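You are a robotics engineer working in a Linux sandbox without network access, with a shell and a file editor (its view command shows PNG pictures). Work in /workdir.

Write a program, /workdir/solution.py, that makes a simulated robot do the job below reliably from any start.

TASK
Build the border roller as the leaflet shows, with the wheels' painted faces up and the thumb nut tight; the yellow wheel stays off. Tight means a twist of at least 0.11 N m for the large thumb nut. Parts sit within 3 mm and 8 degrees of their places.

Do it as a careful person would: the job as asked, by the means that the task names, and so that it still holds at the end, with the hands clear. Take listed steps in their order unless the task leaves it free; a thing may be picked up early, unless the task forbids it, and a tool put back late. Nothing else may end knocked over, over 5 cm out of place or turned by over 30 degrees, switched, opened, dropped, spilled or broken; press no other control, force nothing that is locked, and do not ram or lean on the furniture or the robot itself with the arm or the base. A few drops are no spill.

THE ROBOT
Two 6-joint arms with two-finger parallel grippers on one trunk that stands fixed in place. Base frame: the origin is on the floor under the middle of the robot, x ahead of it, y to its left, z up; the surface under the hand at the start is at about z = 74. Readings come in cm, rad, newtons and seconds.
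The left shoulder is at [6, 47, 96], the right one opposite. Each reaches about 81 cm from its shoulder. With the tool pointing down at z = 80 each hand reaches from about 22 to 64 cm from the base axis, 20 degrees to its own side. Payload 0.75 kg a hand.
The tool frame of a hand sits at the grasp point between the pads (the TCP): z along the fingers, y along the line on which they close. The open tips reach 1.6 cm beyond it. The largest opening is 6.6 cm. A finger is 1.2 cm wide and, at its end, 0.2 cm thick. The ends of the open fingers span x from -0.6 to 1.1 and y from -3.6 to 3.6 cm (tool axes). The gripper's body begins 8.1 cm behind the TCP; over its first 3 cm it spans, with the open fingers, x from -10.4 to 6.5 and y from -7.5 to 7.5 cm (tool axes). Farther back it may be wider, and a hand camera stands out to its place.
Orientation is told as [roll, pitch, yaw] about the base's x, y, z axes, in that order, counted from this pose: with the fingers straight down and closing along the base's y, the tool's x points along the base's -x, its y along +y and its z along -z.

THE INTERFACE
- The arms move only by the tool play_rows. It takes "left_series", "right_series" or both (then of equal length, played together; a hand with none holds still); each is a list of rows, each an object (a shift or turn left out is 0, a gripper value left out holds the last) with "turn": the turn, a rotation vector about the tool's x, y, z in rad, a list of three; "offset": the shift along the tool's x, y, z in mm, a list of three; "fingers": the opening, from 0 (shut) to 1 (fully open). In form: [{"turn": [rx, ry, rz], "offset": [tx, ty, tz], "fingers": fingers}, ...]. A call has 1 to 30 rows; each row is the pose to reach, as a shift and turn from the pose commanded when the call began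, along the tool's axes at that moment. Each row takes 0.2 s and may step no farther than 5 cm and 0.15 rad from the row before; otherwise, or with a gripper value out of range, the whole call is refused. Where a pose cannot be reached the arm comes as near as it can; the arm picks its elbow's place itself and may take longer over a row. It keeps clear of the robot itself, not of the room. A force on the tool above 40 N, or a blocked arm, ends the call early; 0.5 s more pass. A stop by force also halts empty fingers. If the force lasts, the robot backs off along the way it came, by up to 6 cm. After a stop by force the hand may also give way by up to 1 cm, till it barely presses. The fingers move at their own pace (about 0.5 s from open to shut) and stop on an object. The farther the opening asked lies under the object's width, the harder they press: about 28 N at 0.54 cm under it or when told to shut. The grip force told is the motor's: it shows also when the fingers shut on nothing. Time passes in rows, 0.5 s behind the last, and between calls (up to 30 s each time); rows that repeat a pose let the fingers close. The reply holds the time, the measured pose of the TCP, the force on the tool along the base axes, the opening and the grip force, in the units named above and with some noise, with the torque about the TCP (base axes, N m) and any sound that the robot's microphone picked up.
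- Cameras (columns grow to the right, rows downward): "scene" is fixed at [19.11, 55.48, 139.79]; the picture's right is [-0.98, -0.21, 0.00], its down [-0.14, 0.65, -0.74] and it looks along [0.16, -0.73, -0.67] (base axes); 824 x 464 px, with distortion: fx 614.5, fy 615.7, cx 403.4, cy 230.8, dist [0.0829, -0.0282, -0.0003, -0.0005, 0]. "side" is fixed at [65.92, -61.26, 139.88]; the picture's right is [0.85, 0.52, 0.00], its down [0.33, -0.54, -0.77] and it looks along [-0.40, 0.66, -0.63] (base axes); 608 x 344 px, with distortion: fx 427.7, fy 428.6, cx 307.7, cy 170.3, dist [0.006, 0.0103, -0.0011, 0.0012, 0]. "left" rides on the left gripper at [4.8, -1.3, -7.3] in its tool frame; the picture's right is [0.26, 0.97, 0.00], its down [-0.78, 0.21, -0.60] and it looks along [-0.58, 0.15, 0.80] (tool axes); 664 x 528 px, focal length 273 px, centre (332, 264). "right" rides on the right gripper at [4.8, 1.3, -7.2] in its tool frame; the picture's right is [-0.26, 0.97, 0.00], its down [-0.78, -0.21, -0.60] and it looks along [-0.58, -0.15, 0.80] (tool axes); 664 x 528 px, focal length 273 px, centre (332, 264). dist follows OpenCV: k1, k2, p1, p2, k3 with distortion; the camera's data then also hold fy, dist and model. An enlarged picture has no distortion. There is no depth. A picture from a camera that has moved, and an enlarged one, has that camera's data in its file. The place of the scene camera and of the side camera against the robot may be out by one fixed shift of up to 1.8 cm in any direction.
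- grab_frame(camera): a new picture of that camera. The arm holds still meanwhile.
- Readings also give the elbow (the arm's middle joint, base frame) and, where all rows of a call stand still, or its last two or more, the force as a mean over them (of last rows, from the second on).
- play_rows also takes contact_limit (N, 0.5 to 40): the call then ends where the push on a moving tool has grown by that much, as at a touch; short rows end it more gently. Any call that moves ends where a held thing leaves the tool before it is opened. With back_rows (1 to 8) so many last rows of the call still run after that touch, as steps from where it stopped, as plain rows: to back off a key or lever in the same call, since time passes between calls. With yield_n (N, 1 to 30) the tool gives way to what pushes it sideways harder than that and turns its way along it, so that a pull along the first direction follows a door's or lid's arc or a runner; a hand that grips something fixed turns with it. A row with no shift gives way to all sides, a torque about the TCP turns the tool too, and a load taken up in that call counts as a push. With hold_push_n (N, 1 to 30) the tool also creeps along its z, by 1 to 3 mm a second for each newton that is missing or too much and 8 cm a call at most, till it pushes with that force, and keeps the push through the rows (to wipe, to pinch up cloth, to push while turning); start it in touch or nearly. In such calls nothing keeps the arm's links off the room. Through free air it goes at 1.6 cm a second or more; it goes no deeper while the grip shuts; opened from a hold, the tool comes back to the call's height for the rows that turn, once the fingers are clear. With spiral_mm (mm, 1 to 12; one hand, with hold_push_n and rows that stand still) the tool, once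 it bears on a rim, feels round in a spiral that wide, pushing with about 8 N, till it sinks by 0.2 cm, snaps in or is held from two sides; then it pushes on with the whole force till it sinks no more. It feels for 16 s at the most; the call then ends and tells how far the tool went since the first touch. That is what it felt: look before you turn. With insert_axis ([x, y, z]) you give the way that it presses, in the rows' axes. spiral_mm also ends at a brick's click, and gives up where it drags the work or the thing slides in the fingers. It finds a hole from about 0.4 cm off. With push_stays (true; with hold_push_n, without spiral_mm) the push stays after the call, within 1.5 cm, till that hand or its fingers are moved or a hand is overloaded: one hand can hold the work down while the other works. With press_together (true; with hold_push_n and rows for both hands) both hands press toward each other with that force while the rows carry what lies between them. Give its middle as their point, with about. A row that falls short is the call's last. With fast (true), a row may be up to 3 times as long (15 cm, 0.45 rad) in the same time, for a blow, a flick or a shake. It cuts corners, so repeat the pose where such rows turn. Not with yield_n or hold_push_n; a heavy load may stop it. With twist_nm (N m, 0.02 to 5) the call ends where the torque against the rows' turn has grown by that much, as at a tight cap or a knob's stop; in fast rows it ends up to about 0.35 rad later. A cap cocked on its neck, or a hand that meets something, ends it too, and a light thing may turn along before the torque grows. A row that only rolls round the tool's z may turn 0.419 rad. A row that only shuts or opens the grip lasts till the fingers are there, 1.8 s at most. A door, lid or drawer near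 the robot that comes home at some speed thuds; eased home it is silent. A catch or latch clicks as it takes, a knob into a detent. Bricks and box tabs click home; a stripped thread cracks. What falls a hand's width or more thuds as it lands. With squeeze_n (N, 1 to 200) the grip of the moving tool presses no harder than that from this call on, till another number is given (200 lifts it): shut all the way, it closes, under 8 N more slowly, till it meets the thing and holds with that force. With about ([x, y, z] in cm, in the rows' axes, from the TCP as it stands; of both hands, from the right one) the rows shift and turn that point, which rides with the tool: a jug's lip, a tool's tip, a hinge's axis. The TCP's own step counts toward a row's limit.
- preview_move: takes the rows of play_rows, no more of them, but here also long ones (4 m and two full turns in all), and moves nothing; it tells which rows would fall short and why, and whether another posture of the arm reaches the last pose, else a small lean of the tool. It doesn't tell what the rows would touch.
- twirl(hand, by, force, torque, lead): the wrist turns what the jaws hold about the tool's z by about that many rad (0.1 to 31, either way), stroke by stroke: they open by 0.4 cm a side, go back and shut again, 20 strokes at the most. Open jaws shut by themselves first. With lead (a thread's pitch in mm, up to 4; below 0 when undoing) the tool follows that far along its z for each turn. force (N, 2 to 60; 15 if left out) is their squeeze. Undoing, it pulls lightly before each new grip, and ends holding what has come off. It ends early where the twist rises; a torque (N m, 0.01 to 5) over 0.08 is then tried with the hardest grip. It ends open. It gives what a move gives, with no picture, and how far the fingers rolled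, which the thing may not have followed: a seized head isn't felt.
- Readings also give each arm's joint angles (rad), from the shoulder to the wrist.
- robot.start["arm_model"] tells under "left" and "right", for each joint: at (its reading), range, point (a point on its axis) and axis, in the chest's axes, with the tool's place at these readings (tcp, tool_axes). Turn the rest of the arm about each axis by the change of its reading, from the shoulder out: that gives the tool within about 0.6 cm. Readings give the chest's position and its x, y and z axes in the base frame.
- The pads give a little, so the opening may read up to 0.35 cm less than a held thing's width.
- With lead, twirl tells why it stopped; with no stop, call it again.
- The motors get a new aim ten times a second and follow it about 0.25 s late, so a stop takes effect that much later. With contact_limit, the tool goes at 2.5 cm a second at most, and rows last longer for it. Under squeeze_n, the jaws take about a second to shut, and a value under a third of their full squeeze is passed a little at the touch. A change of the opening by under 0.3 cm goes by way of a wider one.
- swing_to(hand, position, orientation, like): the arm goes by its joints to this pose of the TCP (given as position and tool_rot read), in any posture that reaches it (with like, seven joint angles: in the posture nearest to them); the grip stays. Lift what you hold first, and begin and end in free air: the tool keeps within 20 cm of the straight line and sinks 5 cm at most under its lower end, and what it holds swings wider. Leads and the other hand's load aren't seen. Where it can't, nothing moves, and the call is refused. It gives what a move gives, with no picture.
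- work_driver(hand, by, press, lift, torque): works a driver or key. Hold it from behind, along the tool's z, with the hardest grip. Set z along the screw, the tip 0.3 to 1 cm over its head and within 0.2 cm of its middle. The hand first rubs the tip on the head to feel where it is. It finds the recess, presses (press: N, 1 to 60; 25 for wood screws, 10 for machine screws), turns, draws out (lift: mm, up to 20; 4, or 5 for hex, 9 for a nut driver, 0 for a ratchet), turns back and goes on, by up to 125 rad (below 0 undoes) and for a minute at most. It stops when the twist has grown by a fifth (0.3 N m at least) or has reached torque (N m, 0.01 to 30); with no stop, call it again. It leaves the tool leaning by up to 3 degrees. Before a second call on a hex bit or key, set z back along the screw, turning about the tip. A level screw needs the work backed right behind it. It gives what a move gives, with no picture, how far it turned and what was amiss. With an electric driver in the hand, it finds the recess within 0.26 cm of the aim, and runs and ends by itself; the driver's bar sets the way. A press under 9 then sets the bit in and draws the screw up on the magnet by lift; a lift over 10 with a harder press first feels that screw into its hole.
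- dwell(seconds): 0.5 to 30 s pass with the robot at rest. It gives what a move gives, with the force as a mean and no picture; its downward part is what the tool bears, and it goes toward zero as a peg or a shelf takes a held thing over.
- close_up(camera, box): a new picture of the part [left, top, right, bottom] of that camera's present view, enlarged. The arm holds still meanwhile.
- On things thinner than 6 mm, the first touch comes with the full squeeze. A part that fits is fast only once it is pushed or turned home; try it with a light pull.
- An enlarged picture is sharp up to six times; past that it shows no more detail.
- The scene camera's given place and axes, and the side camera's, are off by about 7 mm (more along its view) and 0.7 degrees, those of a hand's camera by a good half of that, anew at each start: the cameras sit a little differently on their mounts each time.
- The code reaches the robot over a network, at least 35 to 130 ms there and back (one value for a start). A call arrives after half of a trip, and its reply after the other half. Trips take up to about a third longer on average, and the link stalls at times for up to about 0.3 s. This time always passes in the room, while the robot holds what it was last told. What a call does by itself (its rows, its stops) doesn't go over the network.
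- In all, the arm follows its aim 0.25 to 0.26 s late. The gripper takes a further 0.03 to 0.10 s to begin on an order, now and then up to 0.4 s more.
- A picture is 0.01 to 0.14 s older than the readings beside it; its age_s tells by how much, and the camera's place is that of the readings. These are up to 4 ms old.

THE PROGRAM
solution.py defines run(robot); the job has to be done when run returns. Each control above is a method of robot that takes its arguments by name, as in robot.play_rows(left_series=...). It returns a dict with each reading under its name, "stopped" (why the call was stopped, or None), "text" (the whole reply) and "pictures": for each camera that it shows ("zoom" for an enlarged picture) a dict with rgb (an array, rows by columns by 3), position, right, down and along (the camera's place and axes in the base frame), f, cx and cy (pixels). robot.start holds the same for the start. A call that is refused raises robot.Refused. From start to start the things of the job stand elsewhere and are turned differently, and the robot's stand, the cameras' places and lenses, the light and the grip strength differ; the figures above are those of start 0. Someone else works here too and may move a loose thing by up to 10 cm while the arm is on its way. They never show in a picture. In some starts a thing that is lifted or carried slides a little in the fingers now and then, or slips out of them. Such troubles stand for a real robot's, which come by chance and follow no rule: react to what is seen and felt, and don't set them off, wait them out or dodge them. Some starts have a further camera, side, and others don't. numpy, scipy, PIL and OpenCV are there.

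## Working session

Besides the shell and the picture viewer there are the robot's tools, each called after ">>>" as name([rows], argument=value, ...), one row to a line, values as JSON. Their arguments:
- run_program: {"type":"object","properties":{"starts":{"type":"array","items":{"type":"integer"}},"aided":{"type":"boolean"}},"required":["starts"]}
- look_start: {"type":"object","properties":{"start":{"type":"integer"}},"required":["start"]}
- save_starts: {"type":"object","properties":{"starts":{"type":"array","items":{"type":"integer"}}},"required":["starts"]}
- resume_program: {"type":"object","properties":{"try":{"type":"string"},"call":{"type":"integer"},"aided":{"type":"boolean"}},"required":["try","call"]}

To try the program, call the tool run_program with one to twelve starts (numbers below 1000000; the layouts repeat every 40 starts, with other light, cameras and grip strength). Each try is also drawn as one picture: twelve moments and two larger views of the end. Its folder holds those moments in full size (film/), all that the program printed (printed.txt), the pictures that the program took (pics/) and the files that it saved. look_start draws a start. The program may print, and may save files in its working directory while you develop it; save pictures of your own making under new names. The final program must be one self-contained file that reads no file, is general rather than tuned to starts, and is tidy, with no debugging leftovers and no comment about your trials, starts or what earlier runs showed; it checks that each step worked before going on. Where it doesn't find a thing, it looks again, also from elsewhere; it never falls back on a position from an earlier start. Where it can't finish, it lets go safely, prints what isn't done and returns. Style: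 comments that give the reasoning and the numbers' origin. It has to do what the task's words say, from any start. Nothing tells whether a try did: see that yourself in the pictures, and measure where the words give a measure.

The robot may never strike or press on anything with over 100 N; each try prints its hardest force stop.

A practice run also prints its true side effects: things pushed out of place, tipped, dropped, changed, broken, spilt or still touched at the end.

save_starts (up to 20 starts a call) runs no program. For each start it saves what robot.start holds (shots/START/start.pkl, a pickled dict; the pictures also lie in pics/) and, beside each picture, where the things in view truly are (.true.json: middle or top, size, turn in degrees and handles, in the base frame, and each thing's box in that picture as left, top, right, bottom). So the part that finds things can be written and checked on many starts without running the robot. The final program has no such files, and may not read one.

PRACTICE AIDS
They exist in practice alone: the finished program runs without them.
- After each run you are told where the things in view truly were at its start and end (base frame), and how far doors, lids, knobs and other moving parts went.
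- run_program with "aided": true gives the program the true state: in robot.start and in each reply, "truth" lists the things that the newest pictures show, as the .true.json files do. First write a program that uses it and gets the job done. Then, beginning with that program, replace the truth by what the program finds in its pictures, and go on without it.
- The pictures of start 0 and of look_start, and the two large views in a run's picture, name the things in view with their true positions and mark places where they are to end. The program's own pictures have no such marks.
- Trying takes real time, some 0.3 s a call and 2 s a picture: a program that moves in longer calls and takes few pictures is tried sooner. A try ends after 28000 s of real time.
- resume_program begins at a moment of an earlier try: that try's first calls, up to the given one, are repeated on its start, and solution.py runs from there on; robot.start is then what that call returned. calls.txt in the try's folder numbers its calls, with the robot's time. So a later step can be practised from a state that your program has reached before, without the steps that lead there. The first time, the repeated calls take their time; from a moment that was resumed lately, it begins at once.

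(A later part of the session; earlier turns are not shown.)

>>> run_program(starts=[313,353,315,316,318,320,321,327,329,331,332,337])

```text
start 313: the program ran to its end; ended at 685 s after 440 calls; force stops 0; side effects: none; picture: runs/044_start313/film.png
truly, at the start (base frame, cm): roller handle middle [42.7, 0.7, 79.1], turned -91.0 degrees; black spacer middle [51.3, -17.1, 74.4], turned 41.0 degrees; blue wave wheel middle [56.6, 19.9, 74.8], turned -91.0 degrees; black spacer middle [62.6, -8.4, 74.4], turned 41.0 degrees; green tree wheel middle [43.0, -20.5, 74.8], turned 169.0 degrees; black spacer middle [37.4, -8.8, 74.4], turned -107.0 degrees; red hill wheel middle [46.4, 18.2, 74.8], turned -17.0 degrees; large thumb nut middle [34.7, -2.6, 74.7], turned -99.0 degrees; blue globe segment middle [32.4, -30.3, 79.9], turned -90.0 degrees; red globe segment middle [40.6, -30.3, 79.9], turned -90.0 degrees; green globe segment middle [48.8, -30.3, 79.9], turned -90.0 degrees; drying board middle [44.7, -30.0, 74.9], turned -90.0 degrees; yellow road wheel middle [55.7, -7.0, 74.8], turned -129.0 degrees; purple globe segment middle [57.0, -30.3, 79.9], turned -90.0 degrees; south cap middle [34.7, -43.0, 79.3], turned -90.0 degrees; globe pillar middle [48.2, -40.5, 84.0], turned 180.0 degrees
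truly, at the end (base frame, cm): roller handle middle [29.9, -5.7, 79.1], turned -93.0 degrees; black spacer middle [30.3, 2.3, 76.2], turned 25.0 degrees; blue wave wheel middle [30.3, 2.3, 77.4], turned -93.0 degrees; black spacer middle [30.3, 2.3, 81.0], turned -24.0 degrees; green tree wheel middle [30.3, 2.3, 79.8], turned 33.0 degrees; black spacer middle [30.3, 2.3, 78.6], turned -152.0 degrees; red hill wheel middle [30.3, 2.3, 82.2], turned -17.0 degrees; large thumb nut middle [30.3, 2.3, 83.8], turned 98.0 degrees; blue globe segment middle [32.4, -30.3, 79.9], turned -90.0 degrees; red globe segment middle [40.6, -30.3, 79.9], turned -90.0 degrees; south cap middle [34.7, -43.0, 79.3], turned -90.0 degrees; green globe segment middle [48.8, -30.3, 79.9], turned -90.0 degrees; drying board middle [44.7, -30.0, 74.9], turned -90.0 degrees; globe pillar middle [48.2, -40.5, 84.0], turned 180.0 degrees; purple globe segment middle [57.0, -30.3, 79.9], turned -90.0 degrees; model hut middle [48.8, 47.8, 75.3], turned 180.0 degrees
The roller is built and its nut is tight.

start 353: the program ran to its end; ended at 791 s after 505 calls; force stops 0; side effects: none; picture: runs/044_start353/film.png
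truly, at the start (base frame, cm): roller handle middle [42.7, 0.7, 79.1], turned -91.0 degrees; black spacer middle [51.3, -17.1, 74.4], turned 41.0 degrees; blue wave wheel middle [56.6, 19.9, 74.8], turned -91.0 degrees; black spacer middle [62.6, -8.4, 74.4], turned 41.0 degrees; green tree wheel middle [43.0, -20.5, 74.8], turned 169.0 degrees; black spacer middle [37.4, -8.8, 74.4], turned -107.0 degrees; red hill wheel middle [46.4, 18.2, 74.8], turned -17.0 degrees; large thumb nut middle [34.7, -2.6, 74.7], turned -99.0 degrees; blue globe segment middle [32.4, -30.3, 79.9], turned -90.0 degrees; red globe segment middle [40.6, -30.3, 79.9], turned -90.0 degrees; green globe segment middle [48.8, -30.3, 79.9], turned -90.0 degrees; drying board middle [44.7, -30.0, 74.9], turned -90.0 degrees; yellow road wheel middle [55.7, -7.0, 74.8], turned -129.0 degrees
truly, at the end (base frame, cm): roller handle middle [29.5, -5.8, 79.1], turned -90.0 degrees; black spacer middle [29.6, 2.1, 76.2], turned 27.0 degrees; blue wave wheel middle [29.5, 2.1, 77.4], turned -75.0 degrees; black spacer middle [29.5, 2.1, 81.0], turned -34.0 degrees; green tree wheel middle [29.6, 2.1, 79.8], turned 34.0 degrees; black spacer middle [29.5, 2.1, 78.6], turned 135.0 degrees; red hill wheel middle [29.5, 2.1, 82.2], turned -13.0 degrees; large thumb nut middle [29.5, 2.1, 83.8], turned 98.0 degrees; blue globe segment middle [32.4, -30.3, 79.9], turned -90.0 degrees; red globe segment middle [40.6, -30.3, 79.9], turned -90.0 degrees; south cap middle [34.7, -43.0, 79.3], turned -90.0 degrees; green globe segment middle [48.8, -30.3, 79.9], turned -90.0 degrees; drying board middle [44.7, -30.0, 74.9], turned -90.0 degrees; globe pillar middle [48.2, -40.5, 84.0], turned 180.0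 degrees; purple globe segment middle [57.0, -30.3, 79.9], turned -90.0 degrees; model hut middle [48.8, 47.8, 75.3], turned 180.0 degrees
Looking again: the spacer part is not where or as it was.
The roller is built and its nut is tight.

start 315: the program ran to its end; ended at 838 s after 532 calls; force stops 0; side effects: none; picture: runs/044_start315/film.png
truly, at the start (base frame, cm): roller handle middle [58.8, 3.8, 79.1], turned 80.0 degrees; black spacer middle [37.0, -23.9, 74.4], turned -72.0 degrees; blue wave wheel middle [33.0, 3.6, 74.8], turned -156.0 degrees; black spacer middle [36.4, -13.9, 74.4], turned 64.0 degrees; green tree wheel middle [52.6, -28.1, 74.8], turned 166.0 degrees; black spacer middle [42.5, -26.2, 74.4], turned 64.0 degrees; red hill wheel middle [50.0, 1.4, 74.8], turned 146.0 degrees; large thumb nut middle [37.9, -30.8, 74.7], turned -105.0 degrees; model hut middle [48.8, 37.8, 75.3], turned 180.0 degrees; blue globe segment middle [32.4, -40.3, 79.9], turned -90.0 degrees; red globe segment middle [40.6, -40.3, 79.9], turned -90.0 degrees; yellow road wheel middle [55.7, -17.0, 74.8], turned -129.0 degrees; green globe segment middle [48.8, -40.3, 79.9], turned -90.0 degrees; lighthouse tower middle [50.8, 43.4, 76.2], turned -175.0 degrees; drying board middle [44.7, -40.0, 74.9], turned -90.0 degrees; long sand layer middle [44.0, 47.4, 74.5], turned -90.0 degrees
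truly, at the end (base frame, cm): roller handle middle [36.0, -7.5, 79.1], turned -42.0 degrees; black spacer middle [30.1, -2.2, 81.0], turned -116.0 degrees; blue wave wheel middle [30.1, -2.2, 77.4], turned -37.0 degrees; black spacer middle [30.1, -2.2, 78.6], turned 62.0 degrees; green tree wheel middle [30.1, -2.2, 79.8], turned 104.0 degrees; black spacer middle [30.1, -2.2, 76.2], turned 78.0 degrees; red hill wheel middle [30.1, -2.2, 82.2], turned -154.0 degrees; large thumb nut middle [30.1, -2.2, 83.8], turned 177.0 degrees; blue globe segment middle [32.4, -40.3, 79.9], turned -90.0 degrees; red globe segment middle [40.6, -40.3, 79.9], turned -90.0 degrees; green globe segment middle [48.8, -40.3, 79.9], turned -90.0 degrees; drying board middle [44.7, -40.0, 74.9], turned -90.0 degrees; south cap middle [34.7, -53.0, 79.3], turned -90.0 degrees; model hut middle [48.8, 37.8, 75.3], turned 180.0 degrees; long sand layer middle [44.0, 47.4, 74.5], turned -90.0 degrees; lighthouse tower middle [50.8, 43.4, 76.2], turned -175.0 degrees
Looking again: the spacer part is not where or as it was.
The roller is built and its nut is tight.

start 316: the program ran to its end; ended at 702 s after 437 calls; force stops 0; side effects: none; picture: runs/044_start316/film.png
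truly, at the start (base frame, cm): roller handle middle [31.1, -1.1, 79.1], turned -126.0 degrees; black spacer middle [19.7, -9.9, 74.4], turned -159.0 degrees; blue wave wheel middle [46.3, 2.3, 74.8], turned -11.0 degrees; black spacer middle [18.8, 15.1, 74.4], turned -141.0 degrees; green tree wheel middle [43.6, -16.5, 74.8], turned 20.0 degrees; black spacer middle [36.6, -18.2, 74.4], turned -44.0 degrees; red hill wheel middle [48.6, 15.8, 74.8], turned 159.0 degrees; large thumb nut middle [20.5, -21.5, 74.7], turned -48.0 degrees; red globe segment middle [30.6, -30.3, 79.9], turned -90.0 degrees; blue globe segment middle [22.4, -30.3, 79.9], turned -90.0 degrees; green globe segment middle [38.8, -30.3, 79.9], turned -90.0 degrees; yellow road wheel middle [45.7, -7.0, 74.8], turned -129.0 degrees; drying board middle [34.7, -30.0, 74.9], turned -90.0 degrees; purple globe segment middle [47.0, -30.3, 79.9], turned -90.0 degrees; globe pillar middle [38.2, -40.5, 84.0], turned -180.0 degrees
truly, at the end (base frame, cm): roller handle middle [27.6, -5.8, 79.1], turned -81.0 degrees; black spacer middle [26.3, 2.1, 78.6], turned -172.0 degrees; blue wave wheel middle [26.3, 2.1, 77.4], turned -100.0 degrees; black spacer middle [26.3, 2.1, 81.0], turned -68.0 degrees; green tree wheel middle [26.3, 2.1, 79.8], turned 6.0 degrees; black spacer middle [26.3, 2.1, 76.2], turned -134.0 degrees; red hill wheel middle [26.3, 2.1, 82.2], turned -96.0 degrees; large thumb nut middle [26.3, 2.1, 83.8], turned 154.0 degrees; red globe segment middle [30.6, -30.3, 79.9], turned -90.0 degrees; blue globe segment middle [22.4, -30.3, 79.9], turned -90.0 degrees; green globe segment middle [38.8, -30.3, 79.9], turned -90.0 degrees; globe pillar middle [38.2, -40.5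, 84.0], turned -180.0 degrees; drying board middle [34.7, -30.0, 74.9], turned -90.0 degrees; south cap middle [24.7, -43.0, 79.3], turned -90.0 degrees; purple globe segment middle [47.0, -30.3, 79.9], turned -90.0 degrees; weighted globe foot middle [34.7, -55.0, 75.7], turned -90.0 degrees
The roller is built and its nut is tight.

start 318: the program ran to its end; ended at 728 s after 468 calls; force stops 0; side effects: none; picture: runs/044_start318/film.png
truly, at the start (base frame, cm): roller handle middle [41.2, 10.0, 79.1], turned -90.0 degrees; black spacer middle [33.7, -13.3, 74.4], turned 64.0 degrees; blue wave wheel middle [37.3, -5.2, 74.8], turned 124.0 degrees; black spacer middle [29.2, -18.5, 74.4], turned 64.0 degrees; green tree wheel middle [41.2, -20.0, 74.8], turned 125.0 degrees; black spacer middle [47.0, 7.3, 74.4], turned -162.0 degrees; red hill wheel middle [32.6, 15.6, 74.8], turned 162.0 degrees; large thumb nut middle [29.3, 3.9, 74.7], turned 65.0 degrees; blue globe segment middle [27.4, -30.3, 79.9], turned -90.0 degrees; red globe segment middle [35.6, -30.3, 79.9], turned -90.0 degrees; green globe segment middle [43.8, -30.3, 79.9], turned -90.0 degrees; drying board middle [39.7, -30.0, 74.9], turned -90.0 degrees; yellow road wheel middle [50.7, -7.0, 74.8], turned -129.0 degrees; purple globe segment middle [52.0, -30.3, 79.9], turned -90.0 degrees; south cap middle [29.7, -43.0, 79.3], turned -90.0 degrees; globe pillar middle [43.2, -40.5, 84.0], turned 180.0 degrees
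truly, at the end (base frame, cm): roller handle middle [25.5, -5.3, 79.1], turned -75.0 degrees; black spacer middle [23.4, 2.4, 76.2], turned 19.0 degrees; blue wave wheel middle [23.4, 2.4, 77.4], turned -117.0 degrees; black spacer middle [23.4, 2.5, 78.6], turned 18.0 degrees; green tree wheel middle [23.4, 2.4, 79.8], turned 36.0 degrees; black spacer middle [23.4, 2.4, 81.0], turned -145.0 degrees; red hill wheel middle [23.4, 2.5, 82.2], turned 176.0 degrees; large thumb nut middle [23.4, 2.5, 83.8], turned 169.0 degrees; blue globe segment middle [27.4, -30.3, 79.9], turned -90.0 degrees; red globe segment middle [35.6, -30.3, 79.9], turned -90.0 degrees; green globe segment middle [43.8, -30.3, 79.9], turned -90.0 degrees; south cap middle [29.7, -43.0, 79.3], turned -90.0 degrees; drying board middle [39.7, -30.0, 74.9], turned -90.0 degrees; globe pillar middle [43.2, -40.5, 84.0], turned 180.0 degrees; purple globe segment middle [52.0, -30.3, 79.9], turned -90.0 degrees; model hut middle [43.8, 47.8, 75.3], turned 180.0 degrees
Looking again: the spacer part is not where or as it was.
The roller is built and its nut is tight.

start 320: the program ran to its end; ended at 1388 s after 607 calls; force stops 0; side effects: none; picture: runs/044_start320/film.png
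truly, at the start (base frame, cm): roller handle middle [30.0, -5.8, 79.1], turned -156.0 degrees; black spacer middle [45.2, -4.9, 74.4], turned -81.0 degrees; blue wave wheel middle [46.7, 6.9, 74.8], turned -94.0 degrees; black spacer middle [39.8, -27.9, 74.4], turned 20.0 degrees; green tree wheel middle [30.0, -19.4, 74.8], turned 174.0 degrees; black spacer middle [27.6, -25.6, 74.4], turned 26.0 degrees; red hill wheel middle [35.7, 10.4, 74.8], turned -150.0 degrees; large thumb nut middle [20.5, 6.7, 74.7], turned 47.0 degrees; model hut middle [38.8, 42.8, 75.3], turned 180.0 degrees; blue globe segment middle [22.4, -35.3, 79.9], turned -90.0 degrees; leaflet middle [66.4, -2.6, 87.3], turned -91.0 degrees; yellow road wheel middle [45.7, -12.0, 74.8], turned -129.0 degrees; red globe segment middle [30.6, -35.3, 79.9], turned -90.0 degrees; lighthouse tower middle [40.8, 48.4, 76.2], turned -175.0 degrees; green globe segment middle [38.8, -35.3, 79.9], turned -90.0 degrees; drying board middle [34.7, -35.0, 74.9], turned -90.0 degrees
truly, at the end (base frame, cm): roller handle middle [20.1, 0.6, 79.1], turned 151.0 degrees; black spacer middle [45.2, -4.9, 74.4], turned -81.0 degrees; blue wave wheel middle [46.7, 6.9, 74.8], turned -94.0 degrees; black spacer middle [39.8, -27.9, 74.4], turned 20.0 degrees; green tree wheel middle [30.0, -19.4, 74.8], turned 174.0 degrees; black spacer middle [27.6, -25.6, 74.4], turned 26.0 degrees; red hill wheel middle [35.7, 10.4, 74.8], turned -150.0 degrees; large thumb nut middle [20.5, 6.7, 74.7], turned 47.0 degrees; blue globe segment middle [22.4, -35.3, 79.9], turned -90.0 degrees; red globe segment middle [30.6, -35.3, 79.9], turned -90.0 degrees; green globe segment middle [38.8, -35.3, 79.9], turned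 -90.0 degrees; drying board middle [34.7, -35.0, 74.9], turned -90.0 degrees; globe pillar middle [38.2, -45.5, 84.0], turned 180.0 degrees; purple globe segment middle [47.0, -35.3, 79.9], turned -90.0 degrees; south cap middle [24.7, -48.0, 79.3], turned -90.0 degrees; model hut middle [38.8, 42.8, 75.3], turned 180.0 degrees
Looking again: the handle is not where it was.
Looking again: the handle is not where it was.
Looking again: the handle is not where it was.
Looking again: the handle is not where it was.
Looking again: the handle is not where it was.
Looking again: the fingers did not close on the part.
Looking again: the handle is not where it was.
Looking again: the handle is not where it was.
Looking again: the handle is not where it was.
Looking again: the handle is not where it was.
Looking again: the handle is not where it was.
Looking again: the handle is not where it was.
Not done: putting on the spacer part, putting on the blue part, putting on the spacer part, putting on the green part, putting on the spacer part, putting on the red part, putting on the nut part, tightening the nut.

start 321: the program ran to its end; ended at 974 s after 562 calls; force stops 0; side effects: none; picture: runs/044_start321/film.png
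truly, at the start (base frame, cm): roller handle middle [29.1, -2.5, 79.1], turned -168.0 degrees; black spacer middle [36.4, 22.5, 74.4], turned -176.0 degrees; blue wave wheel middle [26.6, 11.6, 74.8], turned -114.0 degrees; black spacer middle [41.6, 22.5, 74.4], turned -121.0 degrees; green tree wheel middle [43.0, -19.4, 74.8], turned 126.0 degrees; black spacer middle [45.1, 0.9, 74.4], turned 92.0 degrees; red hill wheel middle [43.3, 12.2, 74.8], turned -27.0 degrees; large thumb nut middle [19.6, -10.5, 74.7], turned -16.0 degrees; green globe segment middle [38.8, -30.3, 79.9], turned -90.0 degrees; red globe segment middle [30.6, -30.3, 79.9], turned -90.0 degrees; purple globe segment middle [47.0, -30.3, 79.9], turned -90.0 degrees; drying board middle [34.7, -30.0, 74.9], turned -90.0 degrees; yellow road wheel middle [45.7, -7.0, 74.8], turned -129.0 degrees; blue globe segment middle [22.4, -30.3, 79.9], turned -90.0 degrees; globe pillar middle [38.2, -40.5, 84.0], turned 180.0 degrees; south cap middle [24.7, -43.0, 79.3], turned -90.0 degrees
truly, at the end (base frame, cm): roller handle middle [29.8, -5.6, 79.1], turned -62.0 degrees; black spacer middle [26.0, 1.4, 78.6], turned 170.0 degrees; blue wave wheel middle [26.0, 1.4, 77.4], turned 113.0 degrees; black spacer middle [26.0, 1.4, 76.2], turned -91.0 degrees; green tree wheel middle [26.0, 1.4, 79.8], turned 35.0 degrees; black spacer middle [26.0, 1.4, 81.0], turned 77.0 degrees; red hill wheel middle [26.0, 1.4, 82.2], turned -45.0 degrees; large thumb nut middle [26.0, 1.4, 83.8], turned 173.0 degrees; blue globe segment middle [22.4, -30.3, 79.9], turned -90.0 degrees; red globe segment middle [30.6, -30.3, 79.9], turned -90.0 degrees; green globe segment middle [38.8, -30.3, 79.9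], turned -90.0 degrees; globe pillar middle [38.2, -40.5, 84.0], turned 180.0 degrees; south cap middle [24.7, -43.0, 79.3], turned -90.0 degrees; drying board middle [34.7, -30.0, 74.9], turned -90.0 degrees; purple globe segment middle [47.0, -30.3, 79.9], turned -90.0 degrees; model hut middle [38.8, 47.8, 75.3], turned 180.0 degrees
Looking again: the left arm did not arrive (stopped in row 11 (left hand): the held thing left the tool; the commanded pose is now the measured one).
The roller is built and its nut is tight.

start 327: the program ran to its end; ended at 662 s after 434 calls; force stops 0; side effects: none; picture: runs/044_start327/film.png
truly, at the start (base frame, cm): roller handle middle [37.8, -13.1, 79.1], turned 151.0 degrees; black spacer middle [51.4, -2.0, 74.4], turned 35.0 degrees; blue wave wheel middle [34.9, -1.1, 74.8], turned -89.0 degrees; black spacer middle [41.7, 13.8, 74.4], turned -44.0 degrees; green tree wheel middle [50.2, -26.6, 74.8], turned 3.0 degrees; black spacer middle [30.4, -30.0, 74.4], turned -148.0 degrees; red hill wheel middle [53.0, 10.1, 74.8], turned 129.0 degrees; large thumb nut middle [37.1, -27.4, 74.7], turned -162.0 degrees; green globe segment middle [48.8, -40.3, 79.9], turned -90.0 degrees; red globe segment middle [40.6, -40.3, 79.9], turned -90.0 degrees; purple globe segment middle [57.0, -40.3, 79.9], turned -90.0 degrees; blue globe segment middle [32.4, -40.3, 79.9], turned -90.0 degrees; globe pillar middle [48.2, -50.5, 84.0], turned 180.0 degrees; drying board middle [44.7, -40.0, 74.9], turned -90.0 degrees; south cap middle [34.7, -53.0, 79.3], turned -90.0 degrees; yellow road wheel middle [55.7, -17.0, 74.8], turned -129.0 degrees
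truly, at the end (base frame, cm): roller handle middle [30.2, -6.5, 79.1], turned -89.0 degrees; black spacer middle [30.0, 1.4, 81.0], turned -27.0 degrees; blue wave wheel middle [30.0, 1.4, 77.4], turned 107.0 degrees; black spacer middle [30.0, 1.5, 76.2], turned 26.0 degrees; green tree wheel middle [30.0, 1.4, 79.8], turned -12.0 degrees; black spacer middle [30.0, 1.4, 78.6], turned 80.0 degrees; red hill wheel middle [30.0, 1.4, 82.2], turned 144.0 degrees; large thumb nut middle [30.0, 1.4, 83.8], turned -173.0 degrees; blue globe segment middle [32.4, -40.3, 79.9], turned -90.0 degrees; red globe segment middle [40.6, -40.3, 79.9], turned -90.0 degrees; green globe segment middle [48.8, -40.3, 79.9], turned -90.0 degrees; drying board middle [44.7, -40.0, 74.9], turned -90.0 degrees; south cap middle [34.7, -53.0, 79.3], turned -90.0 degrees; model hut middle [48.8, 37.8, 75.3], turned 180.0 degrees; long sand layer middle [44.0, 47.4, 74.5], turned -90.0 degrees; globe pillar middle [48.2, -50.5, 84.0], turned 180.0 degrees
The roller is built and its nut is tight.

start 329: the program ran to its end; ended at 1031 s after 627 calls; force stops 0; side effects: none; picture: runs/044_start329/film.png
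truly, at the start (base frame, cm): roller handle middle [49.2, 12.1, 79.1], turned 178.0 degrees; black spacer middle [35.4, 14.7, 74.4], turned 26.0 degrees; blue wave wheel middle [45.5, 20.2, 74.8], turned 68.0 degrees; black spacer middle [36.2, 35.5, 74.4], turned 174.0 degrees; green tree wheel middle [53.6, -11.2, 74.8], turned 166.0 degrees; black spacer middle [61.8, 19.6, 74.4], turned 36.0 degrees; red hill wheel middle [59.6, 27.5, 74.8], turned -44.0 degrees; large thumb nut middle [34.9, 21.9, 74.7], turned -29.0 degrees; blue globe segment middle [37.4, -20.3, 79.9], turned -90.0 degrees; red globe segment middle [45.6, -20.3, 79.9], turned -90.0 degrees; green globe segment middle [53.8, -20.3, 79.9], turned -90.0 degrees; drying board middle [49.7, -20.0, 74.9], turned -90.0 degrees; yellow road wheel middle [60.7, 3.0, 74.8], turned -129.0 degrees; purple globe segment middle [62.0, -20.3, 79.9], turned -90.0 degrees; south cap middle [39.7, -33.0, 79.3], turned -90.0 degrees; globe pillar middle [53.2, -30.5, 84.0], turned 180.0 degrees
truly, at the end (base frame, cm): roller handle middle [38.3, 6.4, 79.1], turned 61.0 degrees; black spacer middle [34.4, -0.6, 78.6], turned 116.0 degrees; blue wave wheel middle [34.5, -0.6, 77.4], turned 129.0 degrees; black spacer middle [34.5, -0.6, 76.2], turned -139.0 degrees; green tree wheel middle [34.4, -0.6, 79.8], turned -28.0 degrees; black spacer middle [34.4, -0.6, 81.0], turned 63.0 degrees; red hill wheel middle [34.5, -0.6, 82.2], turned 1.0 degrees; large thumb nut middle [34.4, -0.6, 83.8], turned -52.0 degrees; blue globe segment middle [37.4, -20.3, 79.9], turned -90.0 degrees; south cap middle [39.7, -33.0, 79.3], turned -90.0 degrees; red globe segment middle [45.6, -20.3, 79.9], turned -90.0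 degrees; globe pillar middle [53.2, -30.5, 84.0], turned 180.0 degrees; green globe segment middle [53.8, -20.3, 79.9], turned -90.0 degrees; drying board middle [49.7, -20.0, 74.9], turned -90.0 degrees; weighted globe foot middle [49.7, -45.0, 75.7], turned -90.0 degrees
Looking again: the spacer part is not where or as it was.
Looking again: the left arm did not arrive (stopped in row 7 (left hand): the held thing left the tool; the commanded pose is now the measured one).
Looking again: the left arm did not arrive (stopped in row 7 (left hand): the held thing left the tool; the commanded pose is now the measured one).
The roller is built and its nut is tight.

start 331: the program ran to its end; ended at 773 s after 493 calls; force stops 0; side effects: none; picture: runs/044_start331/film.png
truly, at the start (base frame, cm): roller handle middle [45.4, 8.0, 79.1], turned -179.0 degrees; black spacer middle [45.6, 17.9, 74.4], turned 51.0 degrees; blue wave wheel middle [52.4, 26.6, 74.8], turned 4.0 degrees; black spacer middle [35.8, 14.4, 74.4], turned -63.0 degrees; green tree wheel middle [52.3, -3.2, 74.8], turned 176.0 degrees; black spacer middle [49.1, 13.5, 74.4], turned 149.0 degrees; red hill wheel middle [38.3, 30.8, 74.8], turned -6.0 degrees; large thumb nut middle [58.9, 10.8, 74.7], turned -38.0 degrees; blue globe segment middle [37.4, -20.3, 79.9], turned -90.0 degrees; red globe segment middle [45.6, -20.3, 79.9], turned -90.0 degrees; green globe segment middle [53.8, -20.3, 79.9], turned -90.0 degrees; drying board middle [49.7, -20.0, 74.9], turned -90.0 degrees; south cap middle [39.7, -33.0, 79.3], turned -90.0 degrees; yellow road wheel middle [60.7, 3.0, 74.8], turned -129.0 degrees; purple globe segment middle [62.0, -20.3, 79.9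], turned -90.0 degrees; globe pillar middle [53.2, -30.5, 84.0], turned -180.0 degrees
truly, at the end (base frame, cm): roller handle middle [37.7, 6.6, 79.1], turned 61.0 degrees; black spacer middle [33.9, -0.4, 76.2], turned 110.0 degrees; blue wave wheel middle [33.9, -0.4, 77.4], turned 65.0 degrees; black spacer middle [33.9, -0.3, 78.6], turned -3.0 degrees; green tree wheel middle [33.9, -0.4, 79.8], turned 132.0 degrees; black spacer middle [33.9, -0.4, 81.0], turned -151.0 degrees; red hill wheel middle [33.9, -0.4, 82.2], turned 53.0 degrees; large thumb nut middle [33.9, -0.4, 83.8], turned 34.0 degrees; blue globe segment middle [37.4, -20.3, 79.9], turned -90.0 degrees; south cap middle [39.7, -33.0, 79.3], turned -90.0 degrees; red globe segment middle [45.6, -20.3, 79.9], turned -90.0 degrees; globe pillar middle [53.2, -30.5, 84.0], turned -180.0 degrees; green globe segment middle [53.8, -20.3, 79.9], turned -90.0 degrees; drying board middle [49.7, -20.0, 74.9], turned -90.0 degrees; weighted globe foot middle [49.7, -45.0, 75.7], turned -90.0 degrees
Looking again: the fingers did not close on the part.
The roller is built and its nut is tight.

start 332: the program ran to its end; ended at 721 s after 456 calls; force stops 0; side effects: none; picture: runs/044_start332/film.png
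truly, at the start (base frame, cm): roller handle middle [33.9, 1.8, 79.1], turned -143.0 degrees; black spacer middle [32.4, 26.1, 74.4], turned 15.0 degrees; blue wave wheel middle [52.8, 12.2, 74.8], turned -49.0 degrees; black spacer middle [29.4, 16.1, 74.4], turned -93.0 degrees; green tree wheel middle [37.6, -13.3, 74.8], turned 172.0 degrees; black spacer middle [26.6, -16.2, 74.4], turned -8.0 degrees; red hill wheel middle [49.8, 21.4, 74.8], turned 164.0 degrees; large thumb nut middle [40.4, 24.8, 74.7], turned 89.0 degrees; red globe segment middle [35.6, -25.3, 79.9], turned -90.0 degrees; blue globe segment middle [27.4, -25.3, 79.9], turned -90.0 degrees; green globe segment middle [43.8, -25.3, 79.9], turned -90.0 degrees; drying board middle [39.7, -25.0, 74.9], turned -90.0 degrees; purple globe segment middle [52.0, -25.3, 79.9], turned -90.0 degrees; yellow road wheel middle [50.7, -2.0, 74.8], turned -129.0 degrees; globe pillar middle [43.2, -35.5, 84.0], turned 180.0 degrees; south cap middle [29.7, -38.0, 79.3], turned -90.0 degrees
truly, at the end (base frame, cm): roller handle middle [34.2, -3.1, 79.1], turned -41.0 degrees; black spacer middle [28.2, 2.1, 78.6], turned -32.0 degrees; blue wave wheel middle [28.2, 2.1, 77.4], turned -123.0 degrees; black spacer middle [28.1, 2.1, 76.2], turned -48.0 degrees; green tree wheel middle [28.2, 2.1, 79.8], turned 81.0 degrees; black spacer middle [28.2, 2.1, 81.0], turned -114.0 degrees; red hill wheel middle [28.2, 2.1, 82.2], turned 150.0 degrees; large thumb nut middle [28.2, 2.1, 83.8], turned 66.0 degrees; blue globe segment middle [27.4, -25.3, 79.9], turned -90.0 degrees; red globe segment middle [35.6, -25.3, 79.9], turned -90.0 degrees; south cap middle [29.7, -38.0, 79.3], turned -90.0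 degrees; green globe segment middle [43.8, -25.3, 79.9], turned -90.0 degrees; globe pillar middle [43.2, -35.5, 84.0], turned 180.0 degrees; drying board middle [39.7, -25.0, 74.9], turned -90.0 degrees; purple globe segment middle [52.0, -25.3, 79.9], turned -90.0 degrees; weighted globe foot middle [39.7, -50.0, 75.7], turned -90.0 degrees
Looking again: the spacer part is not where or as it was.
The roller is built and its nut is tight.

start 337: the program ran to its end; ended at 747 s after 477 calls; force stops 0; side effects: none; picture: runs/044_start337/film.png
truly, at the start (base frame, cm): roller handle middle [31.4, 5.0, 79.1], turned -159.0 degrees; black spacer middle [37.1, 13.6, 74.4], turned -69.0 degrees; blue wave wheel middle [36.7, 25.0, 74.8], turned -43.0 degrees; black spacer middle [22.9, 19.0, 74.4], turned 68.0 degrees; green tree wheel middle [48.0, -9.6, 74.8], turned -11.0 degrees; black spacer middle [28.2, 19.0, 74.4], turned 1.0 degrees; red hill wheel middle [49.8, 30.9, 74.8], turned 51.0 degrees; large thumb nut middle [30.3, -10.5, 74.7], turned -89.0 degrees; yellow road wheel middle [45.7, 3.0, 74.8], turned -129.0 degrees; green globe segment middle [38.8, -20.3, 79.9], turned -90.0 degrees; red globe segment middle [30.6, -20.3, 79.9], turned -90.0 degrees; purple globe segment middle [47.0, -20.3, 79.9], turned -90.0 degrees; blue globe segment middle [22.4, -20.3, 79.9], turned -90.0 degrees; drying board middle [34.7, -20.0, 74.9], turned -90.0 degrees; leaflet middle [66.6, 4.5, 87.3], turned -94.0 degrees; globe pillar middle [38.2, -30.5, 84.0], turned 180.0 degrees
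truly, at the end (base frame, cm): roller handle middle [30.4, -1.0, 79.1], turned -38.0 degrees; black spacer middle [24.1, 3.8, 76.2], turned -22.0 degrees; blue wave wheel middle [24.1, 3.9, 77.4], turned 168.0 degrees; black spacer middle [24.1, 3.8, 81.0], turned 23.0 degrees; green tree wheel middle [24.1, 3.8, 79.8], turned -101.0 degrees; black spacer middle [24.1, 3.9, 78.6], turned 2.0 degrees; red hill wheel middle [24.1, 3.8, 82.2], turned -173.0 degrees; large thumb nut middle [24.1, 3.8, 83.8], turned -172.0 degrees; red globe segment middle [30.6, -20.3, 79.9], turned -90.0 degrees; blue globe segment middle [22.4, -20.3, 79.9], turned -90.0 degrees; south cap middle [24.7, -33.0, 79.3], turned -90.0 degrees; globe pillar middle [38.2, -30.5, 84.0], turned 180.0 degrees; green globe segment middle [38.8, -20.3, 79.9], turned -90.0 degrees; drying board middle [34.7, -20.0, 74.9], turned -90.0 degrees; purple globe segment middle [47.0, -20.3, 79.9], turned -90.0 degrees; weighted globe foot middle [34.7, -45.0, 75.7], turned -90.0 degrees
Looking again: the fingers slipped off the nut.
The roller is built and its nut is tight.
```

```bash
cd /workdir; md5sum solution.py dev/sol_044_clean.py; wc -l solution.py src/*.py; ls runs | tail -15; cat runs/044_start320/printed.txt; head -60 runs/044_start320/calls.txt
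```

```text
9b6329e5c85f8c7ea4609548d1211574  solution.py
9b6329e5c85f8c7ea4609548d1211574  dev/sol_044_clean.py
  1681 solution.py
   326 src/a_base.py
   161 src/b_see.py
   244 src/c_find.py
   410 src/d_plan.py
   591 src/e_job.py
  3413 total
043_start237
043_start249
043_start273
044_start313
044_start315
044_start316
044_start318
044_start320
044_start321
044_start327
044_start329
044_start331
044_start332
044_start337
044_start353
Looking again: the handle is not where it was.
Looking again: the handle is not where it was.
Looking again: the handle is not where it was.
Looking again: the handle is not where it was.
Looking again: the handle is not where it was.
Looking again: the fingers did not close on the part.
Looking again: the handle is not where it was.
Looking again: the handle is not where it was.
Looking again: the handle is not where it was.
Looking again: the handle is not where it was.
Looking again: the handle is not where it was.
Looking again: the handle is not where it was.
Not done: putting on the spacer part, putting on the blue part, putting on the spacer part, putting on the green part, putting on the spacer part, putting on the red part, putting on the nut part, tightening the nut.
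1 1.2 s play_rows
2 2.0 s swing_to
3 3.2 s play_rows
4 4.0 s swing_to
5 6.8 s play_rows
6 8.3 s play_rows
7 8.4 s grab_frame
8 10.4 s play_rows
9 10.5 s grab_frame
10 14.5 s play_rows
11 14.6 s grab_frame
12 18.7 s play_rows
13 18.8 s grab_frame
14 21.2 s play_rows
15 21.3 s grab_frame
16 24.1 s play_rows
17 24.2 s grab_frame
18 26.6 s play_rows
19 26.7 s grab_frame
20 28.9 s play_rows
21 28.9 s grab_frame
22 33.5 s play_rows
23 35.7 s play_rows
24 35.7 s grab_frame
25 37.8 s play_rows
26 37.8 s grab_frame
27 42.1 s play_rows
28 42.1 s grab_frame
29 46.2 s play_rows
30 46.2 s grab_frame
31 48.7 s play_rows
32 48.7 s grab_frame
33 51.9 s play_rows
34 51.9 s grab_frame
35 54.6 s play_rows
36 54.6 s grab_frame
37 56.9 s play_rows
38 56.9 s grab_frame
39 74.9 s play_rows
40 75.0 s close_up
41 76.1 s play_rows
42 76.1 s close_up
43 76.4 s preview_move
44 77.5 s play_rows
45 78.5 s play_rows
46 79.5 s play_rows
47 80.8 s play_rows
48 82.8 s play_rows
49 88.0 s play_rows
50 89.0 s play_rows
51 90.0 s play_rows
52 90.9 s play_rows
53 91.9 s play_rows
54 92.9 s play_rows
55 94.2 s play_rows
56 96.0 s play_rows
57 99.0 s play_rows
58 101.6 s play_rows
59 101.7 s grab_frame
60 103.5 s play_rows
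```

View /workdir/runs/044_start320/film.png

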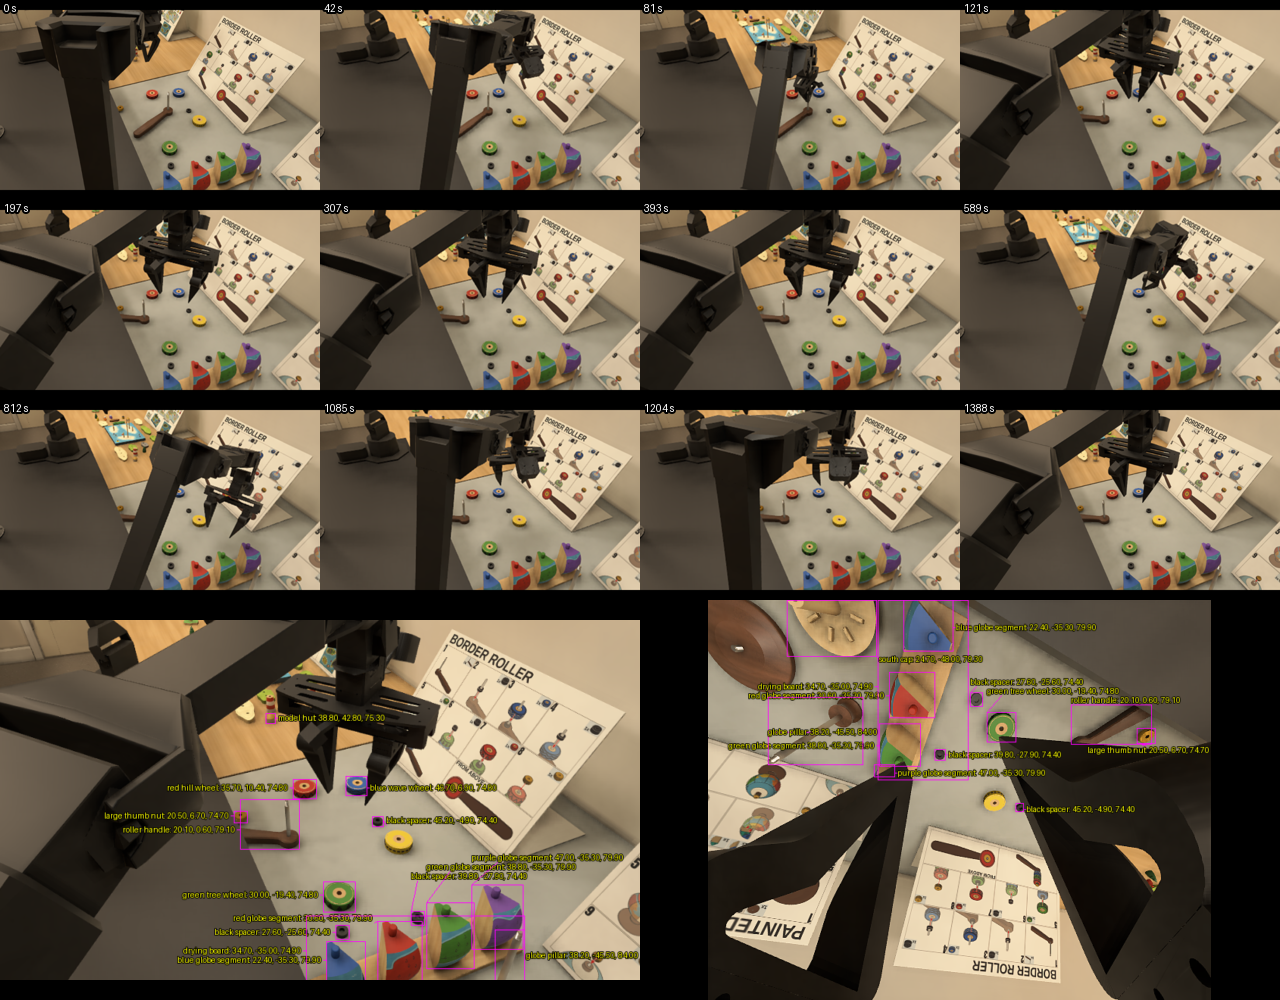

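```bash
cd /workdir; sed -n 39,130p runs/044_start320/calls.txt | tr '\n' ';'; echo; ls runs/044_start320 runs/044_start320/film; ls runs/044_start320/pics | grep png | head -80 | tr '\n' ' '; cat dev/zs.py
```

```text
39 74.9 s play_rows;40 75.0 s close_up;41 76.1 s play_rows;42 76.1 s close_up;43 76.4 s preview_move;44 77.5 s play_rows;45 78.5 s play_rows;46 79.5 s play_rows;47 80.8 s play_rows;48 82.8 s play_rows;49 88.0 s play_rows;50 89.0 s play_rows;51 90.0 s play_rows;52 90.9 s play_rows;53 91.9 s play_rows;54 92.9 s play_rows;55 94.2 s play_rows;56 96.0 s play_rows;57 99.0 s play_rows;58 101.6 s play_rows;59 101.7 s grab_frame;60 103.5 s play_rows;61 103.5 s grab_frame;62 107.8 s play_rows;63 107.8 s grab_frame;64 111.9 s play_rows;65 112.0 s grab_frame;66 114.4 s play_rows;67 114.5 s grab_frame;68 117.5 s play_rows;69 117.6 s grab_frame;70 121.2 s play_rows;71 121.3 s grab_frame;72 123.5 s play_rows;73 123.6 s grab_frame;74 127.6 s play_rows;75 130.0 s play_rows;76 130.1 s grab_frame;77 132.0 s play_rows;78 132.1 s grab_frame;79 136.3 s play_rows;80 136.4 s grab_frame;81 140.4 s play_rows;82 140.5 s grab_frame;83 142.9 s play_rows;84 143.0 s grab_frame;85 146.0 s play_rows;86 146.1 s grab_frame;87 149.7 s play_rows;88 149.8 s grab_frame;89 152.0 s play_rows;90 152.1 s grab_frame;91 176.3 s play_rows;92 179.7 s play_rows;93 179.7 s close_up;94 181.2 s play_rows;95 182.0 s swing_to;96 184.8 s play_rows;97 184.8 s grab_frame;98 186.7 s play_rows;99 186.7 s grab_frame;100 191.0 s play_rows;101 191.1 s grab_frame;102 196.8 s play_rows;103 198.2 s play_rows;104 198.3 s grab_frame;105 200.9 s play_rows;106 201.0 s grab_frame;107 204.0 s play_rows;108 204.1 s grab_frame;109 207.7 s play_rows;110 207.8 s grab_frame;111 210.0 s play_rows;112 210.0 s grab_frame;113 213.7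 s play_rows;114 216.5 s play_rows;115 216.6 s grab_frame;116 218.4 s play_rows;117 218.5 s grab_frame;118 222.7 s play_rows;119 222.8 s grab_frame;120 228.4 s play_rows;121 229.8 s play_rows;122 229.8 s grab_frame;123 232.5 s play_rows;124 232.5 s grab_frame;125 235.6 s play_rows;126 235.6 s grab_frame;127 239.3 s play_rows;128 239.3 s grab_frame;129 241.6 s play_rows;130 241.6 s grab_frame;
runs/044_start320:
calls.txt
film
film.png
pics
printed.txt
solution.py

runs/044_start320/film:
00_0s.png
01_42s.png
02_81s.png
03_121s.png
04_197s.png
05_307s.png
06_393s.png
07_589s.png
08_812s.png
09_1085s.png
10_1204s.png
11_1388s.png
000_left.png 000_right.png 000_scene.png 000_side.png 008_left.png 010_left.png 013_left.png 015_left.png 018_left.png 020_left.png 023_left.png 025_left.png 029_right.png 031_right.png 034_right.png 036_right.png 039_right.png 041_right.png 044_right.png 046_right.png 049_zoom.png 051_zoom.png 072_left.png 074_left.png 077_left.png 079_left.png 082_left.png 084_left.png 087_left.png 089_left.png 093_right.png 095_right.png 097_right.png 100_right.png 102_right.png 104_right.png 107_right.png 109_right.png 113_zoom.png 117_left.png 120_left.png 122_left.png 126_left.png 128_left.png 130_left.png 133_left.png 135_left.png 138_right.png 140_right.png 143_right.png 146_right.png 148_right.png 151_right.png 153_right.png 155_right.png 159_zoom.png 161_zoom.png 163_zoom.png 165_zoom.png 171_left.png 173_left.png 175_left.png 178_left.png 180_left.png 182_left.png 184_left.png 186_left.png 190_right.png 192_right.png 194_right.png 196_right.png 198_right.png 200_right.png 203_right.png 205_right.png 208_zoom.png 210_zoom.png 212_zoom.png 215_zoom.png 220_left.png import glob,re,sys
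from PIL import Image, ImageDraw
d,lo,hi=sys.argv[1],int(sys.argv[2]),int(sys.argv[3]); S=int(sys.argv[4]) if len(sys.argv)>4 else 170
num=lambda p:int(re.search(r'/(\d+)_[a-z]+\.png',p).group(1))
ps=[p for p in sorted(glob.glob(f'runs/{d}/pics/*_zoom.png'),key=num) if lo<=num(p)<=hi]
cols=1400//S
s=Image.new('RGB',(cols*S,((len(ps)+cols-1)//cols)*S))
for i,p in enumerate(ps):
    im=Image.open(p).convert('RGB').resize((S,S)); ImageDraw.Draw(im).text((3,3),str(num(p)),fill=(255,255,0)); s.paste(im,((i%cols)*S,(i//cols)*S))
s.save('dev/two.png'); print(len(ps))
```

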